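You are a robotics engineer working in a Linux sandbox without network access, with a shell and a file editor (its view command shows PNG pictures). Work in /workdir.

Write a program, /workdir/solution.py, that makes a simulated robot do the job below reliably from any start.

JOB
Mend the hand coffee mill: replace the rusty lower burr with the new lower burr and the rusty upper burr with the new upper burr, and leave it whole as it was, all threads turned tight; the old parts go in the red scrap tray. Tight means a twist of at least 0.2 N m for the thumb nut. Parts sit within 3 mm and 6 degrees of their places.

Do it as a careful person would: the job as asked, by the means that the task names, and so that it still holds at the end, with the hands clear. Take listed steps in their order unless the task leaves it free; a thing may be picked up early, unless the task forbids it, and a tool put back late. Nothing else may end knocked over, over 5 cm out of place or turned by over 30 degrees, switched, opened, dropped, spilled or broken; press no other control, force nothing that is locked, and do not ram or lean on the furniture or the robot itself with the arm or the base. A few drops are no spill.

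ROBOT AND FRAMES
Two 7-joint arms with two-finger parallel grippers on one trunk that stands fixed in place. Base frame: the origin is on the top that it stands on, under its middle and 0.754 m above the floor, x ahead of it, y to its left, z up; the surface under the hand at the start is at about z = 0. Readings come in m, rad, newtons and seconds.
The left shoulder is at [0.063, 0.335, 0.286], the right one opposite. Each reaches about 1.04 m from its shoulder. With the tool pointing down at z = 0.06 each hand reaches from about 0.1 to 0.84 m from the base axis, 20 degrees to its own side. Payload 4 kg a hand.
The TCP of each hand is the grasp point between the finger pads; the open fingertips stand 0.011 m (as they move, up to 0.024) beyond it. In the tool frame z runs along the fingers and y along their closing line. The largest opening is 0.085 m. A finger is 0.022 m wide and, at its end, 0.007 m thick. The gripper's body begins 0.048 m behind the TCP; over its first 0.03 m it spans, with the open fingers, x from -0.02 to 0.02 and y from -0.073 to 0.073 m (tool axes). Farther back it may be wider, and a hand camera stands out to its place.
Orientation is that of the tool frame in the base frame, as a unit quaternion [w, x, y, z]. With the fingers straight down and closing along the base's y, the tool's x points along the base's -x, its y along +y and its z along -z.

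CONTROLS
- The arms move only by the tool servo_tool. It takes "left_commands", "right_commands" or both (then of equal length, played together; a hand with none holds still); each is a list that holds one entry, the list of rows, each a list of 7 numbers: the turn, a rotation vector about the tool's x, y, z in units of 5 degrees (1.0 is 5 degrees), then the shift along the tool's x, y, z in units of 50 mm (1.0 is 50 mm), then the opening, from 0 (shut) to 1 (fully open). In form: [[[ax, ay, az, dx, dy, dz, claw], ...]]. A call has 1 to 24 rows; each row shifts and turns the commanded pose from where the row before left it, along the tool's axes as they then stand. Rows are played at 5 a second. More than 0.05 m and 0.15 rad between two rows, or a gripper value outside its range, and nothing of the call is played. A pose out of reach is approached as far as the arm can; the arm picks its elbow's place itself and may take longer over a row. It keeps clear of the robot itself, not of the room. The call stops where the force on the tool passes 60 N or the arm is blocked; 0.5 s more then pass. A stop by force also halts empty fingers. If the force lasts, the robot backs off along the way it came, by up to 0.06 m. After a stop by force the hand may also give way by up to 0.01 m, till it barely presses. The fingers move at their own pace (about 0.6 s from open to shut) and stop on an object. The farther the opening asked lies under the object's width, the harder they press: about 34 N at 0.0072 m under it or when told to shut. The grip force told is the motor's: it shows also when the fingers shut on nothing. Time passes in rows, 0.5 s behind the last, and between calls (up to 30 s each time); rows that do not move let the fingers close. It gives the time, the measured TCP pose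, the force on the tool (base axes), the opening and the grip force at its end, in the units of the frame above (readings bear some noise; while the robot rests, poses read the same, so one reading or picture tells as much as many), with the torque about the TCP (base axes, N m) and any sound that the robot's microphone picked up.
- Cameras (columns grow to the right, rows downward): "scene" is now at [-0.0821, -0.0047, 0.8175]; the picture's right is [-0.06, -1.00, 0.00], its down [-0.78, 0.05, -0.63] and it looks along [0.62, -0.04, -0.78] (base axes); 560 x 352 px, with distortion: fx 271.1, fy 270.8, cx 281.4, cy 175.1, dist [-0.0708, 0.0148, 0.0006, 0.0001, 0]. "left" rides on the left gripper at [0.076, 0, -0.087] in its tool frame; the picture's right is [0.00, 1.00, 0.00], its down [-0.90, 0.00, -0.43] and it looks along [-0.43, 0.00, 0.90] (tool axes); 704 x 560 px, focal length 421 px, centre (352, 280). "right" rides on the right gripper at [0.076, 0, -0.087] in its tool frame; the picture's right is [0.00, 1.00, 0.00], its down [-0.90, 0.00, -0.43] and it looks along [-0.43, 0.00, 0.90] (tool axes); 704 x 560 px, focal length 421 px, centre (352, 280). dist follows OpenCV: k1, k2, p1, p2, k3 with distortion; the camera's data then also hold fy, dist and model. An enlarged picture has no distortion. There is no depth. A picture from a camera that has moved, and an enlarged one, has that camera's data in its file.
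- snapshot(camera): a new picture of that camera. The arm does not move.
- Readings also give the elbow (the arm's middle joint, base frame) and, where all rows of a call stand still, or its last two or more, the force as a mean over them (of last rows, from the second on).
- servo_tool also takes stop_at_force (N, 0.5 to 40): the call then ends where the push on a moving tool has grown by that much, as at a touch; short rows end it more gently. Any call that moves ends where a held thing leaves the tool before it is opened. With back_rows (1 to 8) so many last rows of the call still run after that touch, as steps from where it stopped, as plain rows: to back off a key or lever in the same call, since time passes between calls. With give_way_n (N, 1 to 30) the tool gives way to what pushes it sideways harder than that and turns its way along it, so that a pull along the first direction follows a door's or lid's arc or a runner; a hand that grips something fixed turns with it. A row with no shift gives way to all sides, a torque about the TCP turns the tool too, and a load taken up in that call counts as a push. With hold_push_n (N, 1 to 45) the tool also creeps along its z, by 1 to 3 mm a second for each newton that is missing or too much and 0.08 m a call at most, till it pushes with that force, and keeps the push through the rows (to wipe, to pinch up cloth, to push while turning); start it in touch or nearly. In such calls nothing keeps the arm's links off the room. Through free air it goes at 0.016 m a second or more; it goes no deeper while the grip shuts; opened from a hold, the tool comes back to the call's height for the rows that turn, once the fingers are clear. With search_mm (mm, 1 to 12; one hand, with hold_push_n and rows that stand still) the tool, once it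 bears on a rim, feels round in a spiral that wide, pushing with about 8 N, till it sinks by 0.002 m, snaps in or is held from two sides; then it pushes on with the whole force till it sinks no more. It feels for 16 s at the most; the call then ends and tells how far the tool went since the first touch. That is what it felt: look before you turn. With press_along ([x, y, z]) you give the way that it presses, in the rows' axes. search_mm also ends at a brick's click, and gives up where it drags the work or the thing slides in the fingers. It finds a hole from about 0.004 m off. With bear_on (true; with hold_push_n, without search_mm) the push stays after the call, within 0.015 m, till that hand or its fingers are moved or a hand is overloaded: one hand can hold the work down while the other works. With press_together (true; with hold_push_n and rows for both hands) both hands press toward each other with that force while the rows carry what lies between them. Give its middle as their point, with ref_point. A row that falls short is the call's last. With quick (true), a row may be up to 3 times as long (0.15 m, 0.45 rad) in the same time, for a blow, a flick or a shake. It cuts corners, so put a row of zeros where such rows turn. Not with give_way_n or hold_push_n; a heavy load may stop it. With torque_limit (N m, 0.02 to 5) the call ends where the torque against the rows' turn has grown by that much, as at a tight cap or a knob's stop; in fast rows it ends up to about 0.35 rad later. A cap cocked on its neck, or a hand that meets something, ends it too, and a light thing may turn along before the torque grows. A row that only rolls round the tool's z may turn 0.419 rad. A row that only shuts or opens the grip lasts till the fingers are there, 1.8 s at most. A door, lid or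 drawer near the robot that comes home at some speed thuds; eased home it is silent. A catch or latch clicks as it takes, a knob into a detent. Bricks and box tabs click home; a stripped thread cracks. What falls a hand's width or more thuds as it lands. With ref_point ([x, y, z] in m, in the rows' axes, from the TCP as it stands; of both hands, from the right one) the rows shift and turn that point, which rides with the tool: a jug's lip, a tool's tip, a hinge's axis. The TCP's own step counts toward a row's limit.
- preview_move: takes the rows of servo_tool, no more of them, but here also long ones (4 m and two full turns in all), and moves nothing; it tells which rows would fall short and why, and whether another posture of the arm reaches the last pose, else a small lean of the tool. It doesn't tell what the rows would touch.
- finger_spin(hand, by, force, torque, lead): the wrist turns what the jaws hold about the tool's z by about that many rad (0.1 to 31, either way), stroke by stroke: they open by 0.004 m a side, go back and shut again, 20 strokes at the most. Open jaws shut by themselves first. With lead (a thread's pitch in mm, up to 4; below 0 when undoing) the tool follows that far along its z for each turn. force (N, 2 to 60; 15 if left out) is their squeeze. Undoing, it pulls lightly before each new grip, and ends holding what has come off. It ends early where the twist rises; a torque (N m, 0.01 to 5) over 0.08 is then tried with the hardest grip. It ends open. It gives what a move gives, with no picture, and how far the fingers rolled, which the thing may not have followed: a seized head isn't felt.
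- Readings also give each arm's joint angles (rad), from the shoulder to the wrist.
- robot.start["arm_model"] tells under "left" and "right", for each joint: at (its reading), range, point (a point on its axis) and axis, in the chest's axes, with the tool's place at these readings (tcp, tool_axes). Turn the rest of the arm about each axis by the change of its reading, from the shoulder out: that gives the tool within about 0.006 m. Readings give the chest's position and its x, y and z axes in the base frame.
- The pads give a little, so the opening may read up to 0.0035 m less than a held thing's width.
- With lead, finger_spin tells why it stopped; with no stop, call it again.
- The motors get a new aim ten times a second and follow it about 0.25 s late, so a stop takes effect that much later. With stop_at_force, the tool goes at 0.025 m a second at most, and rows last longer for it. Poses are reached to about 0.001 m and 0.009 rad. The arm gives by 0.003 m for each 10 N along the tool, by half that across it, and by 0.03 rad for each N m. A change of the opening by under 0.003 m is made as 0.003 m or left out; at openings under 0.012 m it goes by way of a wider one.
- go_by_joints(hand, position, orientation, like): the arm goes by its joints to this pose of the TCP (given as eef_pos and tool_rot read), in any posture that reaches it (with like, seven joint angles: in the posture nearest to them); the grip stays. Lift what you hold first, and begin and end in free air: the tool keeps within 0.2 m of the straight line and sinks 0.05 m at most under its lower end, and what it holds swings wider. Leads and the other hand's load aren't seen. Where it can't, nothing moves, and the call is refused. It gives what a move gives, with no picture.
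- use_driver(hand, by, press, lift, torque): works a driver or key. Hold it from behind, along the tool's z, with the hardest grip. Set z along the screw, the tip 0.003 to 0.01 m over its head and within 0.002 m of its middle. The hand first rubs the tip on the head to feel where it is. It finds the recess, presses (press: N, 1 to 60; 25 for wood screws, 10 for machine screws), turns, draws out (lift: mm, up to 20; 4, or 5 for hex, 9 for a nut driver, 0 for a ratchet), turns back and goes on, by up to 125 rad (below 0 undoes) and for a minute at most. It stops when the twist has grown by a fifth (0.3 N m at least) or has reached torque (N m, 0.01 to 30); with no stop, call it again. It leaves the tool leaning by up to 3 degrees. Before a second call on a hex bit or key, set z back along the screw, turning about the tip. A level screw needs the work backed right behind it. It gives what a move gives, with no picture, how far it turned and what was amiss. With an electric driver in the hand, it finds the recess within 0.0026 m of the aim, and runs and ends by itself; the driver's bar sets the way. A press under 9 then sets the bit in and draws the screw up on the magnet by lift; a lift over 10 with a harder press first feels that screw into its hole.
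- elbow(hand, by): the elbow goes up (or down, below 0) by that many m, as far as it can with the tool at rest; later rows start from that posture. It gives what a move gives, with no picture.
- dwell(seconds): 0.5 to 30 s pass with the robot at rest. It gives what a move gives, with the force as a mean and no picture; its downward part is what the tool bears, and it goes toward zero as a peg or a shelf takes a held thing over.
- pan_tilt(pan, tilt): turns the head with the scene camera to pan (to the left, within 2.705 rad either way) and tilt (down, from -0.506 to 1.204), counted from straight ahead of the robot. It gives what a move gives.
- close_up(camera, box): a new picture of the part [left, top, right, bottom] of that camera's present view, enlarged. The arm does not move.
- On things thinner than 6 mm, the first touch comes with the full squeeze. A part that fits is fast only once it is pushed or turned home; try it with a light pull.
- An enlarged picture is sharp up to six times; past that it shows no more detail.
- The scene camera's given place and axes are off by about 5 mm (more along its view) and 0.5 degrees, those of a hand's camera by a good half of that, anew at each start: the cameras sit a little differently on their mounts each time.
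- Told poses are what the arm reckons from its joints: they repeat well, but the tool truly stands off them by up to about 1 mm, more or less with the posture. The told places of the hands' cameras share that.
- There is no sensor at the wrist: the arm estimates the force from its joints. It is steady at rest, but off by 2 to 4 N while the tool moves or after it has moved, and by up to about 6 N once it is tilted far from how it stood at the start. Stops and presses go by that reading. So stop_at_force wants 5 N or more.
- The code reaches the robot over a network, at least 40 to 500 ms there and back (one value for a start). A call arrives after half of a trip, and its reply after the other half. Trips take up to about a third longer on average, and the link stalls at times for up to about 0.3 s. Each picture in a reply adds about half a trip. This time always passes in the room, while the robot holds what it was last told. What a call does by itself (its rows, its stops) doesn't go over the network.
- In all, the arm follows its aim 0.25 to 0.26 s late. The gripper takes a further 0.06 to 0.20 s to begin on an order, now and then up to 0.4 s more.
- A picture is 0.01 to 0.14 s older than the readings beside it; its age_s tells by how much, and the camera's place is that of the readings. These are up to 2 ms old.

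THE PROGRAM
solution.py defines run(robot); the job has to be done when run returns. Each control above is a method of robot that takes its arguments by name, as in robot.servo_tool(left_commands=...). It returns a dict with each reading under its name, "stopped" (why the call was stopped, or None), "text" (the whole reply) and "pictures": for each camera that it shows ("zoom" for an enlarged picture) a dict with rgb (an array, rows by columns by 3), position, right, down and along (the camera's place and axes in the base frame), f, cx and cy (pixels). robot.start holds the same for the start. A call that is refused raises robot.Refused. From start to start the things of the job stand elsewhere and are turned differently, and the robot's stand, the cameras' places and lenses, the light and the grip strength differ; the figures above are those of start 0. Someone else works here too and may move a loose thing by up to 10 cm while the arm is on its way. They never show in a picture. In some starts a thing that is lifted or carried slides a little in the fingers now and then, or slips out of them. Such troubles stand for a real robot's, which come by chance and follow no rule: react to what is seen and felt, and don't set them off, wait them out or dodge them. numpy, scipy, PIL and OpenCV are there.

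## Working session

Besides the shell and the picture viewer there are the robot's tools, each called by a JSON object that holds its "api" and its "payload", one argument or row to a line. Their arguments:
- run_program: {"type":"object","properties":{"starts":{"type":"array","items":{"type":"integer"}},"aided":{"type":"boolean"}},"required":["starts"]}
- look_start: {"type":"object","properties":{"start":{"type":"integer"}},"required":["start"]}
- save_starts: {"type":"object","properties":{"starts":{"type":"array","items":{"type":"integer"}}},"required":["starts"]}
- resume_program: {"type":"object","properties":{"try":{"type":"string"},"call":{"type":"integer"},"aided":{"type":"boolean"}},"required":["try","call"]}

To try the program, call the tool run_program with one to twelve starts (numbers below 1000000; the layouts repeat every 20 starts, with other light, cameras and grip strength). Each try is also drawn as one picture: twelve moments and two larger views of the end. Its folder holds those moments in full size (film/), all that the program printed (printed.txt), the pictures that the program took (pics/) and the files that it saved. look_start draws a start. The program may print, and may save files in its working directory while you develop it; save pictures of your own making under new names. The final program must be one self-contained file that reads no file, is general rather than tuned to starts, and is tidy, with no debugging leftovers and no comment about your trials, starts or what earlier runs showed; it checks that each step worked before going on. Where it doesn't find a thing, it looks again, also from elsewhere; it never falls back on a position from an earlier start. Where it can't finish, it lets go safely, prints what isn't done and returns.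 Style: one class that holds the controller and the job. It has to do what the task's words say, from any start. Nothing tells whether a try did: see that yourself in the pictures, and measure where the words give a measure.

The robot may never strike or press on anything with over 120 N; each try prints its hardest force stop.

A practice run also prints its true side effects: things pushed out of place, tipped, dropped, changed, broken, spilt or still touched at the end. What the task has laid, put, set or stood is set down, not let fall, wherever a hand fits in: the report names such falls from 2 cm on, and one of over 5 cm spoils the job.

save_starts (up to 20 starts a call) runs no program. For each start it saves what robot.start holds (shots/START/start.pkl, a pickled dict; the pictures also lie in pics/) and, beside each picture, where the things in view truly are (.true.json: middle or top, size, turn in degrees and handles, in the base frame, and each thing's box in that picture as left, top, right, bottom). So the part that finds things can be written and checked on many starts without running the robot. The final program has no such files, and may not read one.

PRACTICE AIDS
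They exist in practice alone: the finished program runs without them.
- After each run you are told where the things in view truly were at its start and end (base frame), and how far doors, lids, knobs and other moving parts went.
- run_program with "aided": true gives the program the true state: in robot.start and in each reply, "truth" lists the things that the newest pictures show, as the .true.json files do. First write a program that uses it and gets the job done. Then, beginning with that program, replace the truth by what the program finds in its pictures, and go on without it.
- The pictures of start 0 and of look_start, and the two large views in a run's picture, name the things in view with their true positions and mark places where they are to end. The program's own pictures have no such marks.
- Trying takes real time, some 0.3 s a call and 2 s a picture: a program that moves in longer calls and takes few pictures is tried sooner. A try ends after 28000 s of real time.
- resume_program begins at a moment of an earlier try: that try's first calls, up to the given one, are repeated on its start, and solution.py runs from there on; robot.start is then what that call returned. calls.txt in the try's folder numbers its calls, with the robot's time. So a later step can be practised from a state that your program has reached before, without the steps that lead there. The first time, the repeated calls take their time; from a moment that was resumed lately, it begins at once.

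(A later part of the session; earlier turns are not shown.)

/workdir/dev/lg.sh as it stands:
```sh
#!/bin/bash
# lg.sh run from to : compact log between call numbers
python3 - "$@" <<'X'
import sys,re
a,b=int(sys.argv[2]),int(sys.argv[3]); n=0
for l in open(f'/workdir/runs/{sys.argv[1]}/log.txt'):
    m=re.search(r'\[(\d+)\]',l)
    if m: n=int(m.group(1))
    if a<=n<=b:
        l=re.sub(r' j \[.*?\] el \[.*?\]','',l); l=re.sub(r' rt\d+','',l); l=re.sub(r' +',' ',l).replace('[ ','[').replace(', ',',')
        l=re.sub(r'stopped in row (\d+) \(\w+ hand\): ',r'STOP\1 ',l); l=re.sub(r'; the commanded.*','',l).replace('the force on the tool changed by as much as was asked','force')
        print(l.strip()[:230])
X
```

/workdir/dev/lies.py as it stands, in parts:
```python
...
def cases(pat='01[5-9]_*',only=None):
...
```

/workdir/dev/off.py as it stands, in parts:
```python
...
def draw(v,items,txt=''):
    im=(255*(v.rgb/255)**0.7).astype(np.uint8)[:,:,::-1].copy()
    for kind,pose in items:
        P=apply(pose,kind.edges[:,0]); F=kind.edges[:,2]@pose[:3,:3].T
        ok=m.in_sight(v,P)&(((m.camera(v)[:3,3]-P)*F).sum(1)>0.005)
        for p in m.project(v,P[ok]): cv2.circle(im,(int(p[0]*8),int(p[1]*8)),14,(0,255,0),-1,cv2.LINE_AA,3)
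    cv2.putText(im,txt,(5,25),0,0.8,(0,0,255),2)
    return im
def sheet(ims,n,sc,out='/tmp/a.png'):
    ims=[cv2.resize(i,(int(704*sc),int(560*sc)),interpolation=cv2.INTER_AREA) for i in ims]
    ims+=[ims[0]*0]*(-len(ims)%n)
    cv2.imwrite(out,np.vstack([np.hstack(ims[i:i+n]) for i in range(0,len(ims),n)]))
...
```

```bash
cd /workdir/dev && cat lies.py ev.py; time OMP_NUM_THREADS=1 python3 ev.py '016_*' 'thumb nut' show
```

```text
from off import *
TRUE = {"housing": "burr housing", "hopper": "bean hopper", "crank": "mill crank"}
def cases(pat='01[5-9]_*',only=None):
    for d in sorted(glob.glob('/workdir/runs/'+pat)):
        if not os.path.exists(d+'/log.pkl'): continue
        r=Run(os.path.basename(d))
        for ns,name,err in r.states.get('lies',[]):
            if only and name not in only: continue
            vs=[r.view(n) for n in ns]
            k=max(k for k in r.states if k!='lies' and k<=ns[0])
            vars(m).update(pickle.loads(r.states[k])); m.camera_error=dict(err); m.shape=dict(SHAPES); m.held=None
            t=vs[0].truth.get(TRUE.get(name,name))
            yield os.path.basename(d)+':%d'%ns[0],name,vs,t
def draw2(v,kind,pose,txt=''):
    im=draw(v,[],txt)
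    P=apply(pose,m.showing(kind,(inv(pose)@m.camera(v))[:3,3])[:,0])
    for p in m.project(v,P[m.in_sight(v,P)]): cv2.circle(im,(int(p[0]*8),int(p[1]*8)),12,(0,255,0),-1,cv2.LINE_AA,3)
    return im
from lies import *
from multiprocessing import Pool
only=sys.argv[2].split(',') if len(sys.argv)>2 else None
cands=[]
fit0=m.fit
def fit(views,kind,guess,*a):
    p,s=fit0(views,kind,guess,*a); cands.append((round(s,2),kind.lean,round(yaw_of(p)))); return p,s
m.fit=fit
def work(w):
  out=[]
  for i,(tag,name,vs,t) in enumerate(cases(sys.argv[1],only)):
    if i%2!=w: continue
    part=SHAPES[name]; rests=[fallen(part,*x) for x in ((),*part.rests)]
    cands.clear(); t0=time.process_time()
    ok=m.how_it_lies(vs,name,rests); k=m.shape[name]; p=m.pose[name]
    if not k.hulls: k=rests[0]; p=p@inv(k.lying)
    P=p@k.lying; c=np.vstack(part.pieces); c=apply(P,(c.min(0)+c.max(0))/2)
    best={}
    for x in sorted(cands): best[x[1]]=x
    t=t or dict(centre=[0,0,0],tilt=-1)
    err=(c-t['centre'])*1000; bad=(not ok) or norm(err)>4 or abs(lean_of(P)-t['tilt'])>7
    print(tag,name,ok,err,'lean %.0f/%d'%(lean_of(P),t['tilt']),sorted(best.values())[::-1],'%.0fs'%(time.process_time()-t0),'BAD' if bad else '',flush=True)
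    if bad or len(sys.argv)>3: out+=[draw2(v,k,p,tag+' %d'%t['tilt']) for v in vs]
  return out
cv2.setNumThreads(1)
with Pool(2) as p: ims=sum(p.map(work,[0,1]),[])
if ims: sheet(ims[:16],4,0.7)
016_start21:109 thumb nut True [-1.05 -1.29  0.14] lean 88/90 [(0.78, 90, -95), (0.43, 0, 0), (0.42, 180, 0)] 1s 
016_start21:137 thumb nut True [-1.42 -1.73  1.54] lean 2/0 [(0.8, 0, 0), (0.53, 180, 0), (0.47, 90, -123)] 1s 
016_start22:139 thumb nut True [1.1  0.21 1.1 ] lean 2/0 [(0.75, 0, 0), (0.53, 180, 0), (0.48, 90, -109)] 1s 
016_start22:111 thumb nut True [ 0.61 -0.07  1.22] lean 88/90 [(0.83, 90, -96), (0.47, 0, 0), (0.43, 180, 0)] 1s 
016_start25:161 thumb nut True [ 0.77 -0.45 -0.97] lean 90/90 [(0.79, 90, 115), (0.44, 180, 0), (0.44, 0, 0)] 2s 
016_start25:133 thumb nut True [ 0.06 -0.72  0.09] lean 179/180 [(0.83, 180, 0), (0.82, 0, 0), (0.5, 90, -31)] 2s 
016_start33:107 thumb nut True [0.19 0.26 0.48] lean 88/90 [(0.73, 90, -93), (0.46, 0, 0), (0.44, 180, -1)] 2s 
016_start25:185 thumb nut True [ 0.54 -0.36  0.75] lean 1/0 [(0.82, 0, 0), (0.54, 180, 0), (0.52, 90, -106)] 2s 
016_start36:133 thumb nut True [ 0.68 -0.41 -2.56] lean 6/180 [(0.77, 0, 0), (0.66, 180, 0), (0.45, 90, -108)] 1s BAD
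016_start33:135 thumb nut True [0.04 0.32 1.17] lean 3/0 [(0.79, 0, 0), (0.55, 180, 0), (0.49, 90, -109)] 2s 
016_start39:135 thumb nut True [ 0.88 -0.76  0.91] lean 6/0 [(0.7, 0, 0), (0.48, 90, -84), (0.45, 180, 0)] 2s 
016_start39:107 thumb nut True [ 0.71 -0.93  0.46] lean 89/90 [(0.76, 90, -79), (0.42, 0, 0), (0.41, 180, 0)] 2s 
real	0m10.824s
user	0m20.236s
sys	0m0.286s
```

```bash
cd /workdir/dev && cat > t1.py <<'X'
from lies import *
ims=[]
for tag,name,vs,t in cases('016_start[23][56]',['thumb nut','crank']):
    if tag in ('016_start36:133','016_start25:133','016_start36:172','016_start36:176'):
        ims+=[draw(v,[],tag) for v in vs]
sheet(ims,4,0.7)
X
python3 t1.py
```

```text
(no output)
```

View /tmp/a.png

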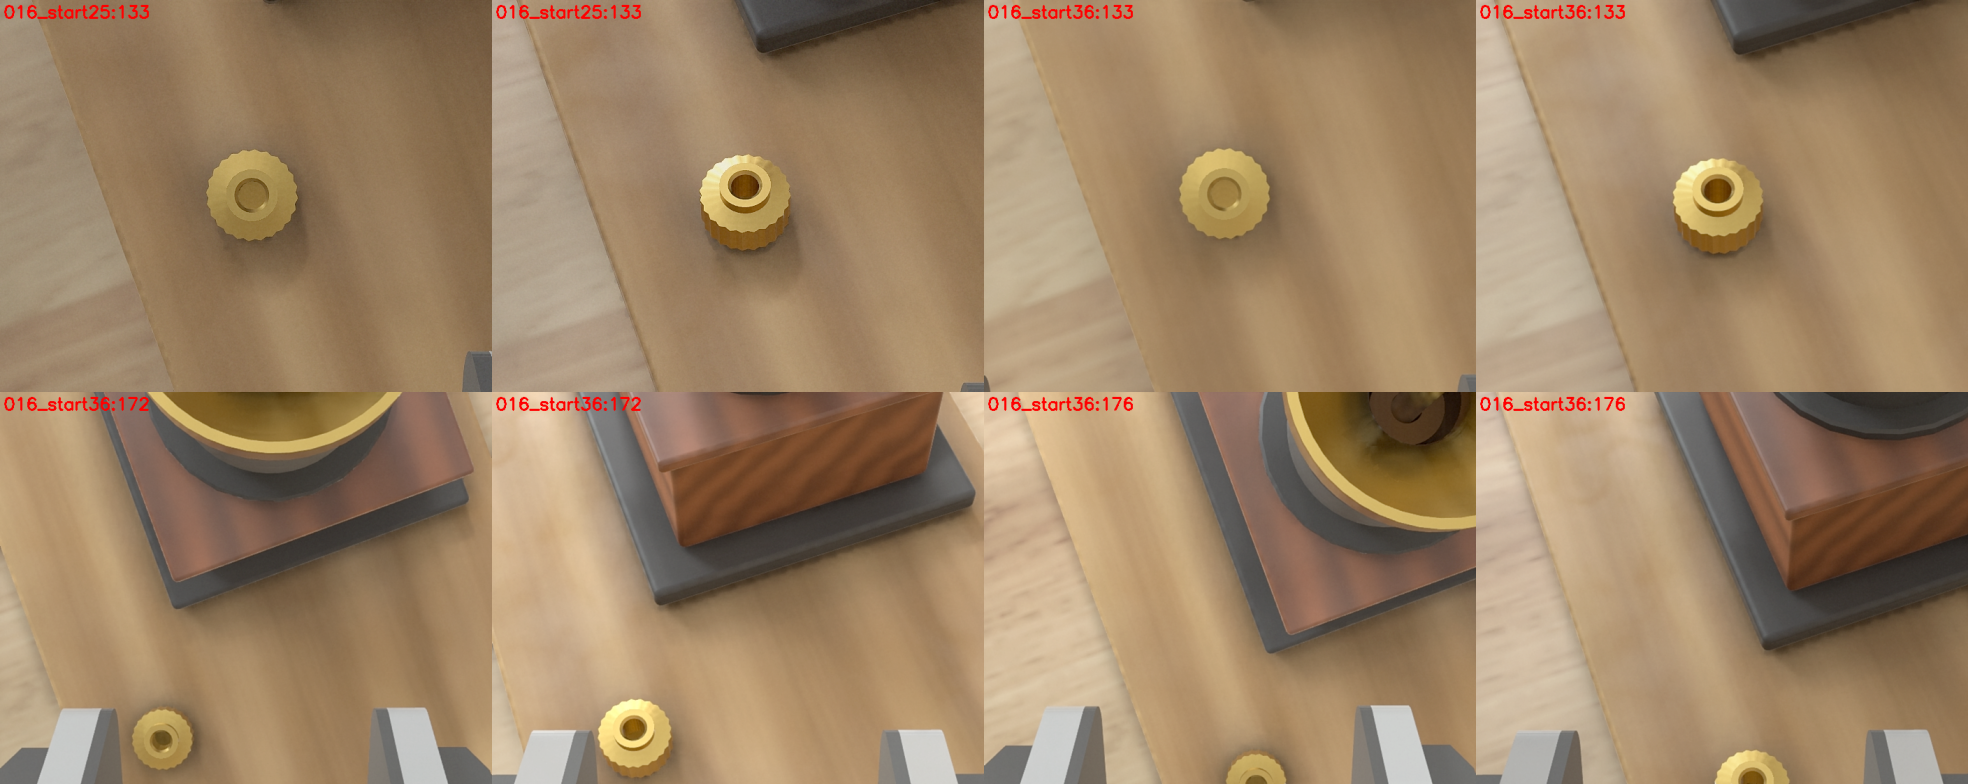

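```bash
cd /workdir && tail -12 runs/016_start21/printed.txt | cut -c1-200; dev/lg.sh 016_start21 418 446 | cut -c1-260
```

```text
RECOVERED hopper True  TRUE [0.475, 0.14, 0.039] [0.012, 0.066] yaw -134.0 tilt 0
DROPPED housing mirrored
LIES [324] housing True 180 [473.5 248.8  12.1] lean 0.6 yaw 0.0 [(0.32, 90, 119), (0.29, 0, 0), (0.56, 180, 0)] cpu 7 TRUE [0.475, 0.249, 0.047] [0.012, 0.082] yaw 30.0 tilt 180
LIES [352] housing True 90 [469.8 249.7  12.6] lean 0.8 yaw -90.5 [(0.27, 0, 0), (0.6, 90, -90), (0.26, 180, 0)] cpu 6 TRUE [0.47, 0.249, 0.051] [0.008, 0.094] yaw 180.0 tilt 90
LIES [377] housing True 0 [473.6 248.7  12.3] lean 0.3 yaw -0.0 [(0.3, 90, 62), (0.67, 0, 0), (0.29, 180, 0)] cpu 7 TRUE [0.474, 0.248, 0.047] [0.012, 0.082] yaw 96.0 tilt 0
RECOVERED housing True  TRUE [0.474, 0.248, 0.047] [0.012, 0.082] yaw 96.0 tilt 0
ABUSE FAILED the fingers met something above the new upper burr
LIES [418] new upper burr True 90 [ 595.9 -329.9   11.2] lean 1.6 yaw -112.2 [(0.71, 90, -112), (0.4, 0, 0), (0.82, 180, 0)] cpu 4 TRUE [0.598, -0.329, 0.039] [0.002, 0.076] yaw -22.0 tilt 90
Mishap: the right hand did not get where it should.
Mishap: the new upper burr caught on something.
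LIES [445] new upper burr True 0 [ 613.  -331.3   12.4] lean 0.2 yaw -0.0 [(0.34, 90, -90), (0.68, 0, 0), (0.81, 180, 0)] cpu 4 TRUE [0.614, -0.331, 0.023] [0.012, 0.034] yaw -104.0 tilt 0
RECOVERED new upper burr True  TRUE [0.614, -0.331, 0.023] [0.012, 0.034] yaw -104.0 tilt 0
[419] t905.2 r examine.travel [534.4 -518.5 311.5] h70.2 e [0.6 0.4 -0.2] [-0.2 -0. 0.2] F [1.4,-1.7,1.6] Tz 0.38 w 0.0699
LIES [418] new upper burr True 90 [595.9 -329.9 11.2] lean 1.6 yaw -112.2 [(0.71,90,-112),(0.4,0,0),(0.82,180,0)] cpu 4 TRUE [0.598,-0.329,0.039] [0.002,0.076] yaw -22.0 tilt 90
[425] t923.6 r close_in.travel [592.1 -341.3 309.9] h-112.4 e [-0.1 0.2 -0.1] [0.1 -0.1 -0.3] F [-1.8,-2.4,-0.3] Tz 0.02 w 0.0699
[426] t925.3 r travel.move [592.5 -341.5 91. ] h-112.2 e [0.3 -0. -0.1] [0.3 -0.1 -0.1] F [-0.4,-0.3,0.4] Tz 0.14 w 0.0699
[427] t929.1 r close_in.feel [591.7 -340.9 45.8] h-112.4 e [-0.5 0.6 -0.3] [0.2 -0. -0.2] F [-1.0,0.4,1.4] Tz 0.09 w 0.0699
[428] t930.8 r grip.fingers [591.8 -341.1 45.8] h-112.4 e [-0.4 0.4 -0.3] [0.2 -0. -0.2] F [-0.6,0.3,2.2] Tz 0.17 w 0.0545
[429] t932.6 r lift.feel [592. -340.4 75.6] h-112.3 e [-0.2 1.1 -0.5] [-0. -0. -0.2] F [-1.9,-1.2,-1.2] Tz 0.05 w 0.0545
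[430] t936.3 r travel.move [592. -341.1 309.3] h-112.3 e [-0.2 0.4 -0.7] [-0.1 0.1 -0.1] F [-0.8,-1.1,-1.7] Tz 0.03 w 0.0545
[436] t952.1 r put.travel [616.4 -332.8 310.2] h115.0 e [-0.1 0.4 0.2] [-0.2 0.1 -0. ] F [-2.1,-0.3,-1.8] Tz -0.07 w 0.0545
[437] t954.2 r travel.move [616.6 -333.8 310.6] h114.6 e [0.1 -0.6 0.6] [-6.5 -3.6 -0.5] F [-0.2,-0.4,0.0] Tz 0.0 w 0.0545 ['right hand out of reach,approached as far as the arm can: row 4 (row 4: joint 6 at its end (1 is at the s
Mishap: the right hand did not get where it should.
[438] t955.2 r lift.feel [615.5 -333.6 317.7] h113.9 e [-1.1 0.2 -22.9] [0.1 -0.2 -0.7] F [-1.6,-0.8,-3.2] Tz -0.1 w 0.0545 ['right hand out of reach,approached as far as the arm can: row 2 (row 2: joint 6 at its end (1 is at the 
[439] t956.4 r let_go.fingers [615.4 -333.5 317.9] h114.1 e [-0.1 0.1 0.2] [0.1 0. 0.2] F [-2.0,-1.7,0.3] Tz -0.29 w 0.0739 ['heard: thud']
Mishap: the new upper burr caught on something.
[440] t957.5 r back_off.feel [614.6 -333.1 324. ] h114.0 e [-0.9 0.5 -33.7] [-0. -0.5 0.1] F [-0.8,-0.2,1.2] Tz -0.11 w 0.0739 ['right hand out of reach,approached as far as the arm can: row 2 (row 2: joint 6 at its end (1 is at t
[442] t961.5 r overviews.travel [607.3 -357.5 409.5] h69.9 e [0.1 0.2 0. ] [-0. 0. -0.1] F [0.7,1.4,-1.2] Tz 0.1 w 0.0739
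[444] t964.8 r travel.move [606.9 -358.6 375.3] h70.0 e [0.1 0.5 -0.2] [0.1 0.1 0. ] F [-0.4,-1.1,1.6] Tz 0.07 w 0.0739
[446] t967.4 r examine.travel [545. -529.4 312. ] h69.9 e [0.1 -0.3 0.3] [0.2 -0.1 -0.1] F [0.4,0.4,0.6] Tz 0.14 w 0.0739
LIES [445] new upper burr True 0 [613. -331.3 12.4] lean 0.2 yaw -0.0 [(0.34,90,-90),(0.68,0,0),(0.81,180,0)] cpu 4 TRUE [0.614,-0.331,0.023] [0.012,0.034] yaw -104.0 tilt 0
```

```bash
cd /workdir && grep -n "Mishap\|RECOV\|LIES\|DROP" runs/016_start39/log.txt | cut -c1-200 | head -24; n=$(grep -n "in the way" runs/016_start39/log.txt | head -1 | cut -d: -f1); sed -n "$((n-8)),$((n+14))p" runs/016_start39/log.txt | sed 's/ j \[.*el \[[^]]*\]//' | cut -c1-220
```

```text
93:DROPPED thumb nut side [ 435.7 -131.    41.9] lean 132.0 yaw -77.5
100:LIES [107] thumb nut True 90 [ 434.  -116.2   12.3] lean 1.7 yaw -79.0 [(0.76, 90, -79), (0.42, 0, 0), (0.41, 180, 0)] cpu 3 TRUE [0.433, -0.115, 0.026] [0.008, 0.044] yaw -169.0 tilt 90
117:LIES [135] thumb nut True 0 [ 405.2 -110.2   13. ] lean 5.7 yaw -0.1 [(0.48, 90, -84), (0.45, 180, 0), (0.7, 0, 0)] cpu 3 TRUE [0.405, -0.11, 0.021] [0.012, 0.03] yaw -3.0 tilt 0
121:RECOVERED thumb nut True  TRUE [0.405, -0.11, 0.021] [0.012, 0.03] yaw -3.0 tilt 0
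143:NO DROP POSE
156:LIES [178] crank True 0 [ 426.5 -261.9   11.8] lean 4.3 yaw -90.5 [(0.65, 0, -90), (0.46, 80, 179), (0.58, 180, 90)] cpu 5 TRUE [0.426, -0.216, 0.033] [0.009, 0.057] yaw 90.0 tilt 2
160:RECOVERED crank True  TRUE [0.426, -0.216, 0.033] [0.009, 0.057] yaw 90.0 tilt 2
196:LIES [228] hopper True 0 [468.8 142.9  12.3] lean 0.3 yaw -0.0 [(0.88, 0, 0), (0.33, 54, 87), (0.44, 180, 0)] cpu 6 TRUE [0.469, 0.144, 0.039] [0.012, 0.066] yaw 87.0 tilt 0
200:RECOVERED hopper True  TRUE [0.469, 0.144, 0.039] [0.012, 0.066] yaw 87.0 tilt 0
215:Mishap: something is in the way of the housing.
232:LIES [268] housing True 0 [425.2 299.3  14. ] lean 0.5 yaw 0.0 [(0.64, 0, 0), (0.43, 180, 0), (0.29, 90, 78)] cpu 7 TRUE [0.426, 0.299, 0.047] [0.012, 0.082] yaw 93.0 tilt 0
265:DROPPED housing mirrored
273:LIES [323] housing True 180 [425.4 298.8  12.5] lean 0.6 yaw 0.0 [(0.32, 90, 0), (0.36, 0, 0), (0.58, 180, 0)] cpu 9 TRUE [0.426, 0.3, 0.047] [0.012, 0.082] yaw -111.0 tilt 180
292:LIES [356] housing True 90 [413.6 316.3  11.8] lean 1.2 yaw 88.5 [(0.19, 0, 0), (0.71, 90, 89), (0.27, 180, 0)] cpu 8 TRUE [0.413, 0.318, 0.051] [0.002, 0.1] yaw -1.0 tilt 90
313:LIES [387] housing True 0 [425.5 299.7  12.9] lean 0.2 yaw -0.0 [(0.34, 90, 171), (0.53, 180, 0), (0.74, 0, 0)] cpu 6 TRUE [0.426, 0.3, 0.047] [0.012, 0.082] yaw 105.0 tilt 0
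317:RECOVERED housing True  TRUE [0.426, 0.3, 0.047] [0.012, 0.082] yaw 105.0 tilt 0
350:Mishap: the new lower burr caught on something.
355:LIES [438] new lower burr True 90 [682.3  90.6  -3.8] lean 3.6 yaw 179.8 [(0.26, 180, 0), (0.49, 90, 180), (0.2, 0, 0)] cpu 4 TRUE [1.157, -0.362, -0.743] [-0.75, -0.737] yaw 63.0 tilt 0
359:Mishap: the fingers met something above the new lower burr.
363:Mishap: it found no way there; nothing moved.
366:Mishap: it found no way there; nothing moved.
369:Mishap: it found no way there; nothing moved.
372:Mishap: it found no way there; nothing moved.
373:RECOVERED new lower burr False  TRUE [1.157, -0.362, -0.743] [-0.75, -0.737] yaw 63.0 tilt 0
  [242] t522.2 rt1099 l grip.fingers [505.8  25.5 181.1] h-90.0 e [ 0.4 -0.4  0.6] [-0.1  0.1 -0. ] F [1.1, -0.8, 1.0] Tz 0.11 w 0.0541 
  [244] t529.5 rt1115 l lift.feel [505.3  25.9 334.1] h-90.0 e [-0.1  0.  -0.4] [ 0.1 -0.1  0. ] F [0.3, 0.1, -3.4] Tz 0.21 w 0.0541 
  [245] t530.7 rt1117 l travel.move [504.9  24.9 352.2] h-90.0 e [-0.5 -1.  -0.3] [-0. -0. -0.] F [0.1, 0.2, -3.4] Tz 0.18 w 0.0541 
  [246] t535.0 rt1126 l travel.move [426.  444.  352.3] h-90.0 e [ 0.4 -1.4 -0.2] [-0. -0. -0.] F [1.3, -1.1, -3.9] Tz 0.15 w 0.0541 
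 FIT [248] housing sup 0.86 col 0.94 [426.2 438.1 274.6] lean 0.3 yaw -90.0 moved [ 0.2  0.2 -0.6] TRUE [0.426, 0.438, 0.31] [0.275, 0.345] yaw 90.0 tilt 0
  [249] t537.7 rt1136 l travel.move [425.2 304.  352.5] h-90.0 e [ 0.1 -1.4 -0.3] [0.2 0.2 0. ] F [0.7, -0.8, -3.5] Tz 0.13 w 0.0535 
  [250] t540.7 rt1140 l travel.move [425.5 305.  138.8] h-90.0 e [ 0.4 -0.4 -0.8] [0.2 0.2 0. ] F [-0.1, -0.9, -3.6] Tz 0.29 w 0.0535 
  [251] t543.6 rt1147 l lower.feel [425.6 305.   93.8] h-90.0 e [ 0.5 -0.4  6.3] [0.1 0.3 0. ] F [0.4, -1.0, -2.2] Tz 0.15 w 0.0535 ["stopped in row 12 (left hand): the force on the tool changed by as much as was asked; 
Mishap: something is in the way of the housing.
  [252] t545.4 rt1151 l lift.feel [425.8 305.  123.5] h-90.0 e [ 0.7 -0.4 -0.3] [0.2 0.2 0. ] F [0.8, -0.9, -3.2] Tz 0.14 w 0.0535 
  [253] t549.6 rt1161 l travel.move [425.9 304.8 351.9] h-90.0 e [ 0.8 -0.6 -1.1] [0.2 0.2 0. ] F [0.4, -0.4, -3.2] Tz 0.2 w 0.0535 
  [254] t551.9 rt1165 l travel.move [425.9 443.8 353.4] h-90.0 e [ 0.8 -1.6 -0.3] [0.2 0.2 0. ] F [0.1, 0.3, -3.1] Tz 0.4 w 0.0535 
  [255] t552.6 rt1166 l travel.move [425.9 443.7 352.4] h-90.0 e [ 0.8 -1.7 -0.6] [0.2 0.2 0. ] F [0.2, 0.3, -3.2] Tz 0.37 w 0.0535 
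 FIT [257] housing sup 0.86 col 0.95 [426.1 439.  270.6] lean 0.1 yaw -90.0 moved [ 0.1  1.2 -4.1] TRUE [0.426, 0.439, 0.306] [0.271, 0.341] yaw 93.0 tilt 0
  [258] t555.4 rt1175 l travel.move [425.9 444.  357. ] h-90.0 e [ 0.8 -1.4 -0.3] [0.2 0.2 0. ] F [0.5, -0.1, -3.3] Tz 0.25 w 0.0535 
  [259] t557.7 rt1179 l travel.move [425.6 303.8 356.6] h-90.0 e [ 0.5 -0.3 -0.5] [-0.  0. -0.] F [1.3, -0.4, -3.3] Tz -0.03 w 0.0535 
  [260] t560.0 rt1184 l travel.move [425.3 303.8 142.8] h-90.0 e [ 0.2 -0.3 -0.9] [ 0.1  0.1 -0. ] F [0.6, -0.8, -2.5] Tz 0.18 w 0.0535 
  [261] t563.6 rt1193 l lower.feel [425.1 303.2  94. ] h-90.0 e [-0.  -0.9  2.3] [-0.   0.2  0. ] F [0.7, -0.4, -2.2] Tz 0.08 w 0.0535 ["stopped in row 14 (left hand): the force on the tool changed by as much as was aske
  [262] t564.8 rt1197 l let_go.fingers [425.1 303.2  94. ] h-90.0 e [-0.  -0.9  0. ] [ 0.1  0.1 -0. ] F [0.7, -0.5, 0.7] Tz 0.07 w 0.0766 
  [263] t565.7 rt1198 l set_down.move [425.1 303.3 133.8] h-90.0 e [-0.  -0.8 -0.2] [ 0.1  0.1 -0. ] F [0.6, -0.4, 0.6] Tz 0.11 w 0.0766 
  [264] t567.2 rt1200 l travel.move [425.  303.5 309.7] h-89.9 e [-0.1 -0.6 -0.3] [0.3 0.1 0.1] F [-0.6, -0.5, 0.0] Tz 0.3 w 0.0766 
  [265] t569.1 rt1203 l overviews.travel [425.6 325.8 408.3] h-89.9 e [ 0.1  0.  -0.1] [-0.2  0.2  0.1] F [0.5, 0.0, 1.0] Tz 0.18 w 0.0766 
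  [267] t570.8 rt1206 l travel.move [427.4 326.9 374.2] h-90.1 e [-0.   1.  -0.2] [-0.1  0.2 -0.1] F [0.2, 0.1, 0.9] Tz 0.18 w 0.0766 
```

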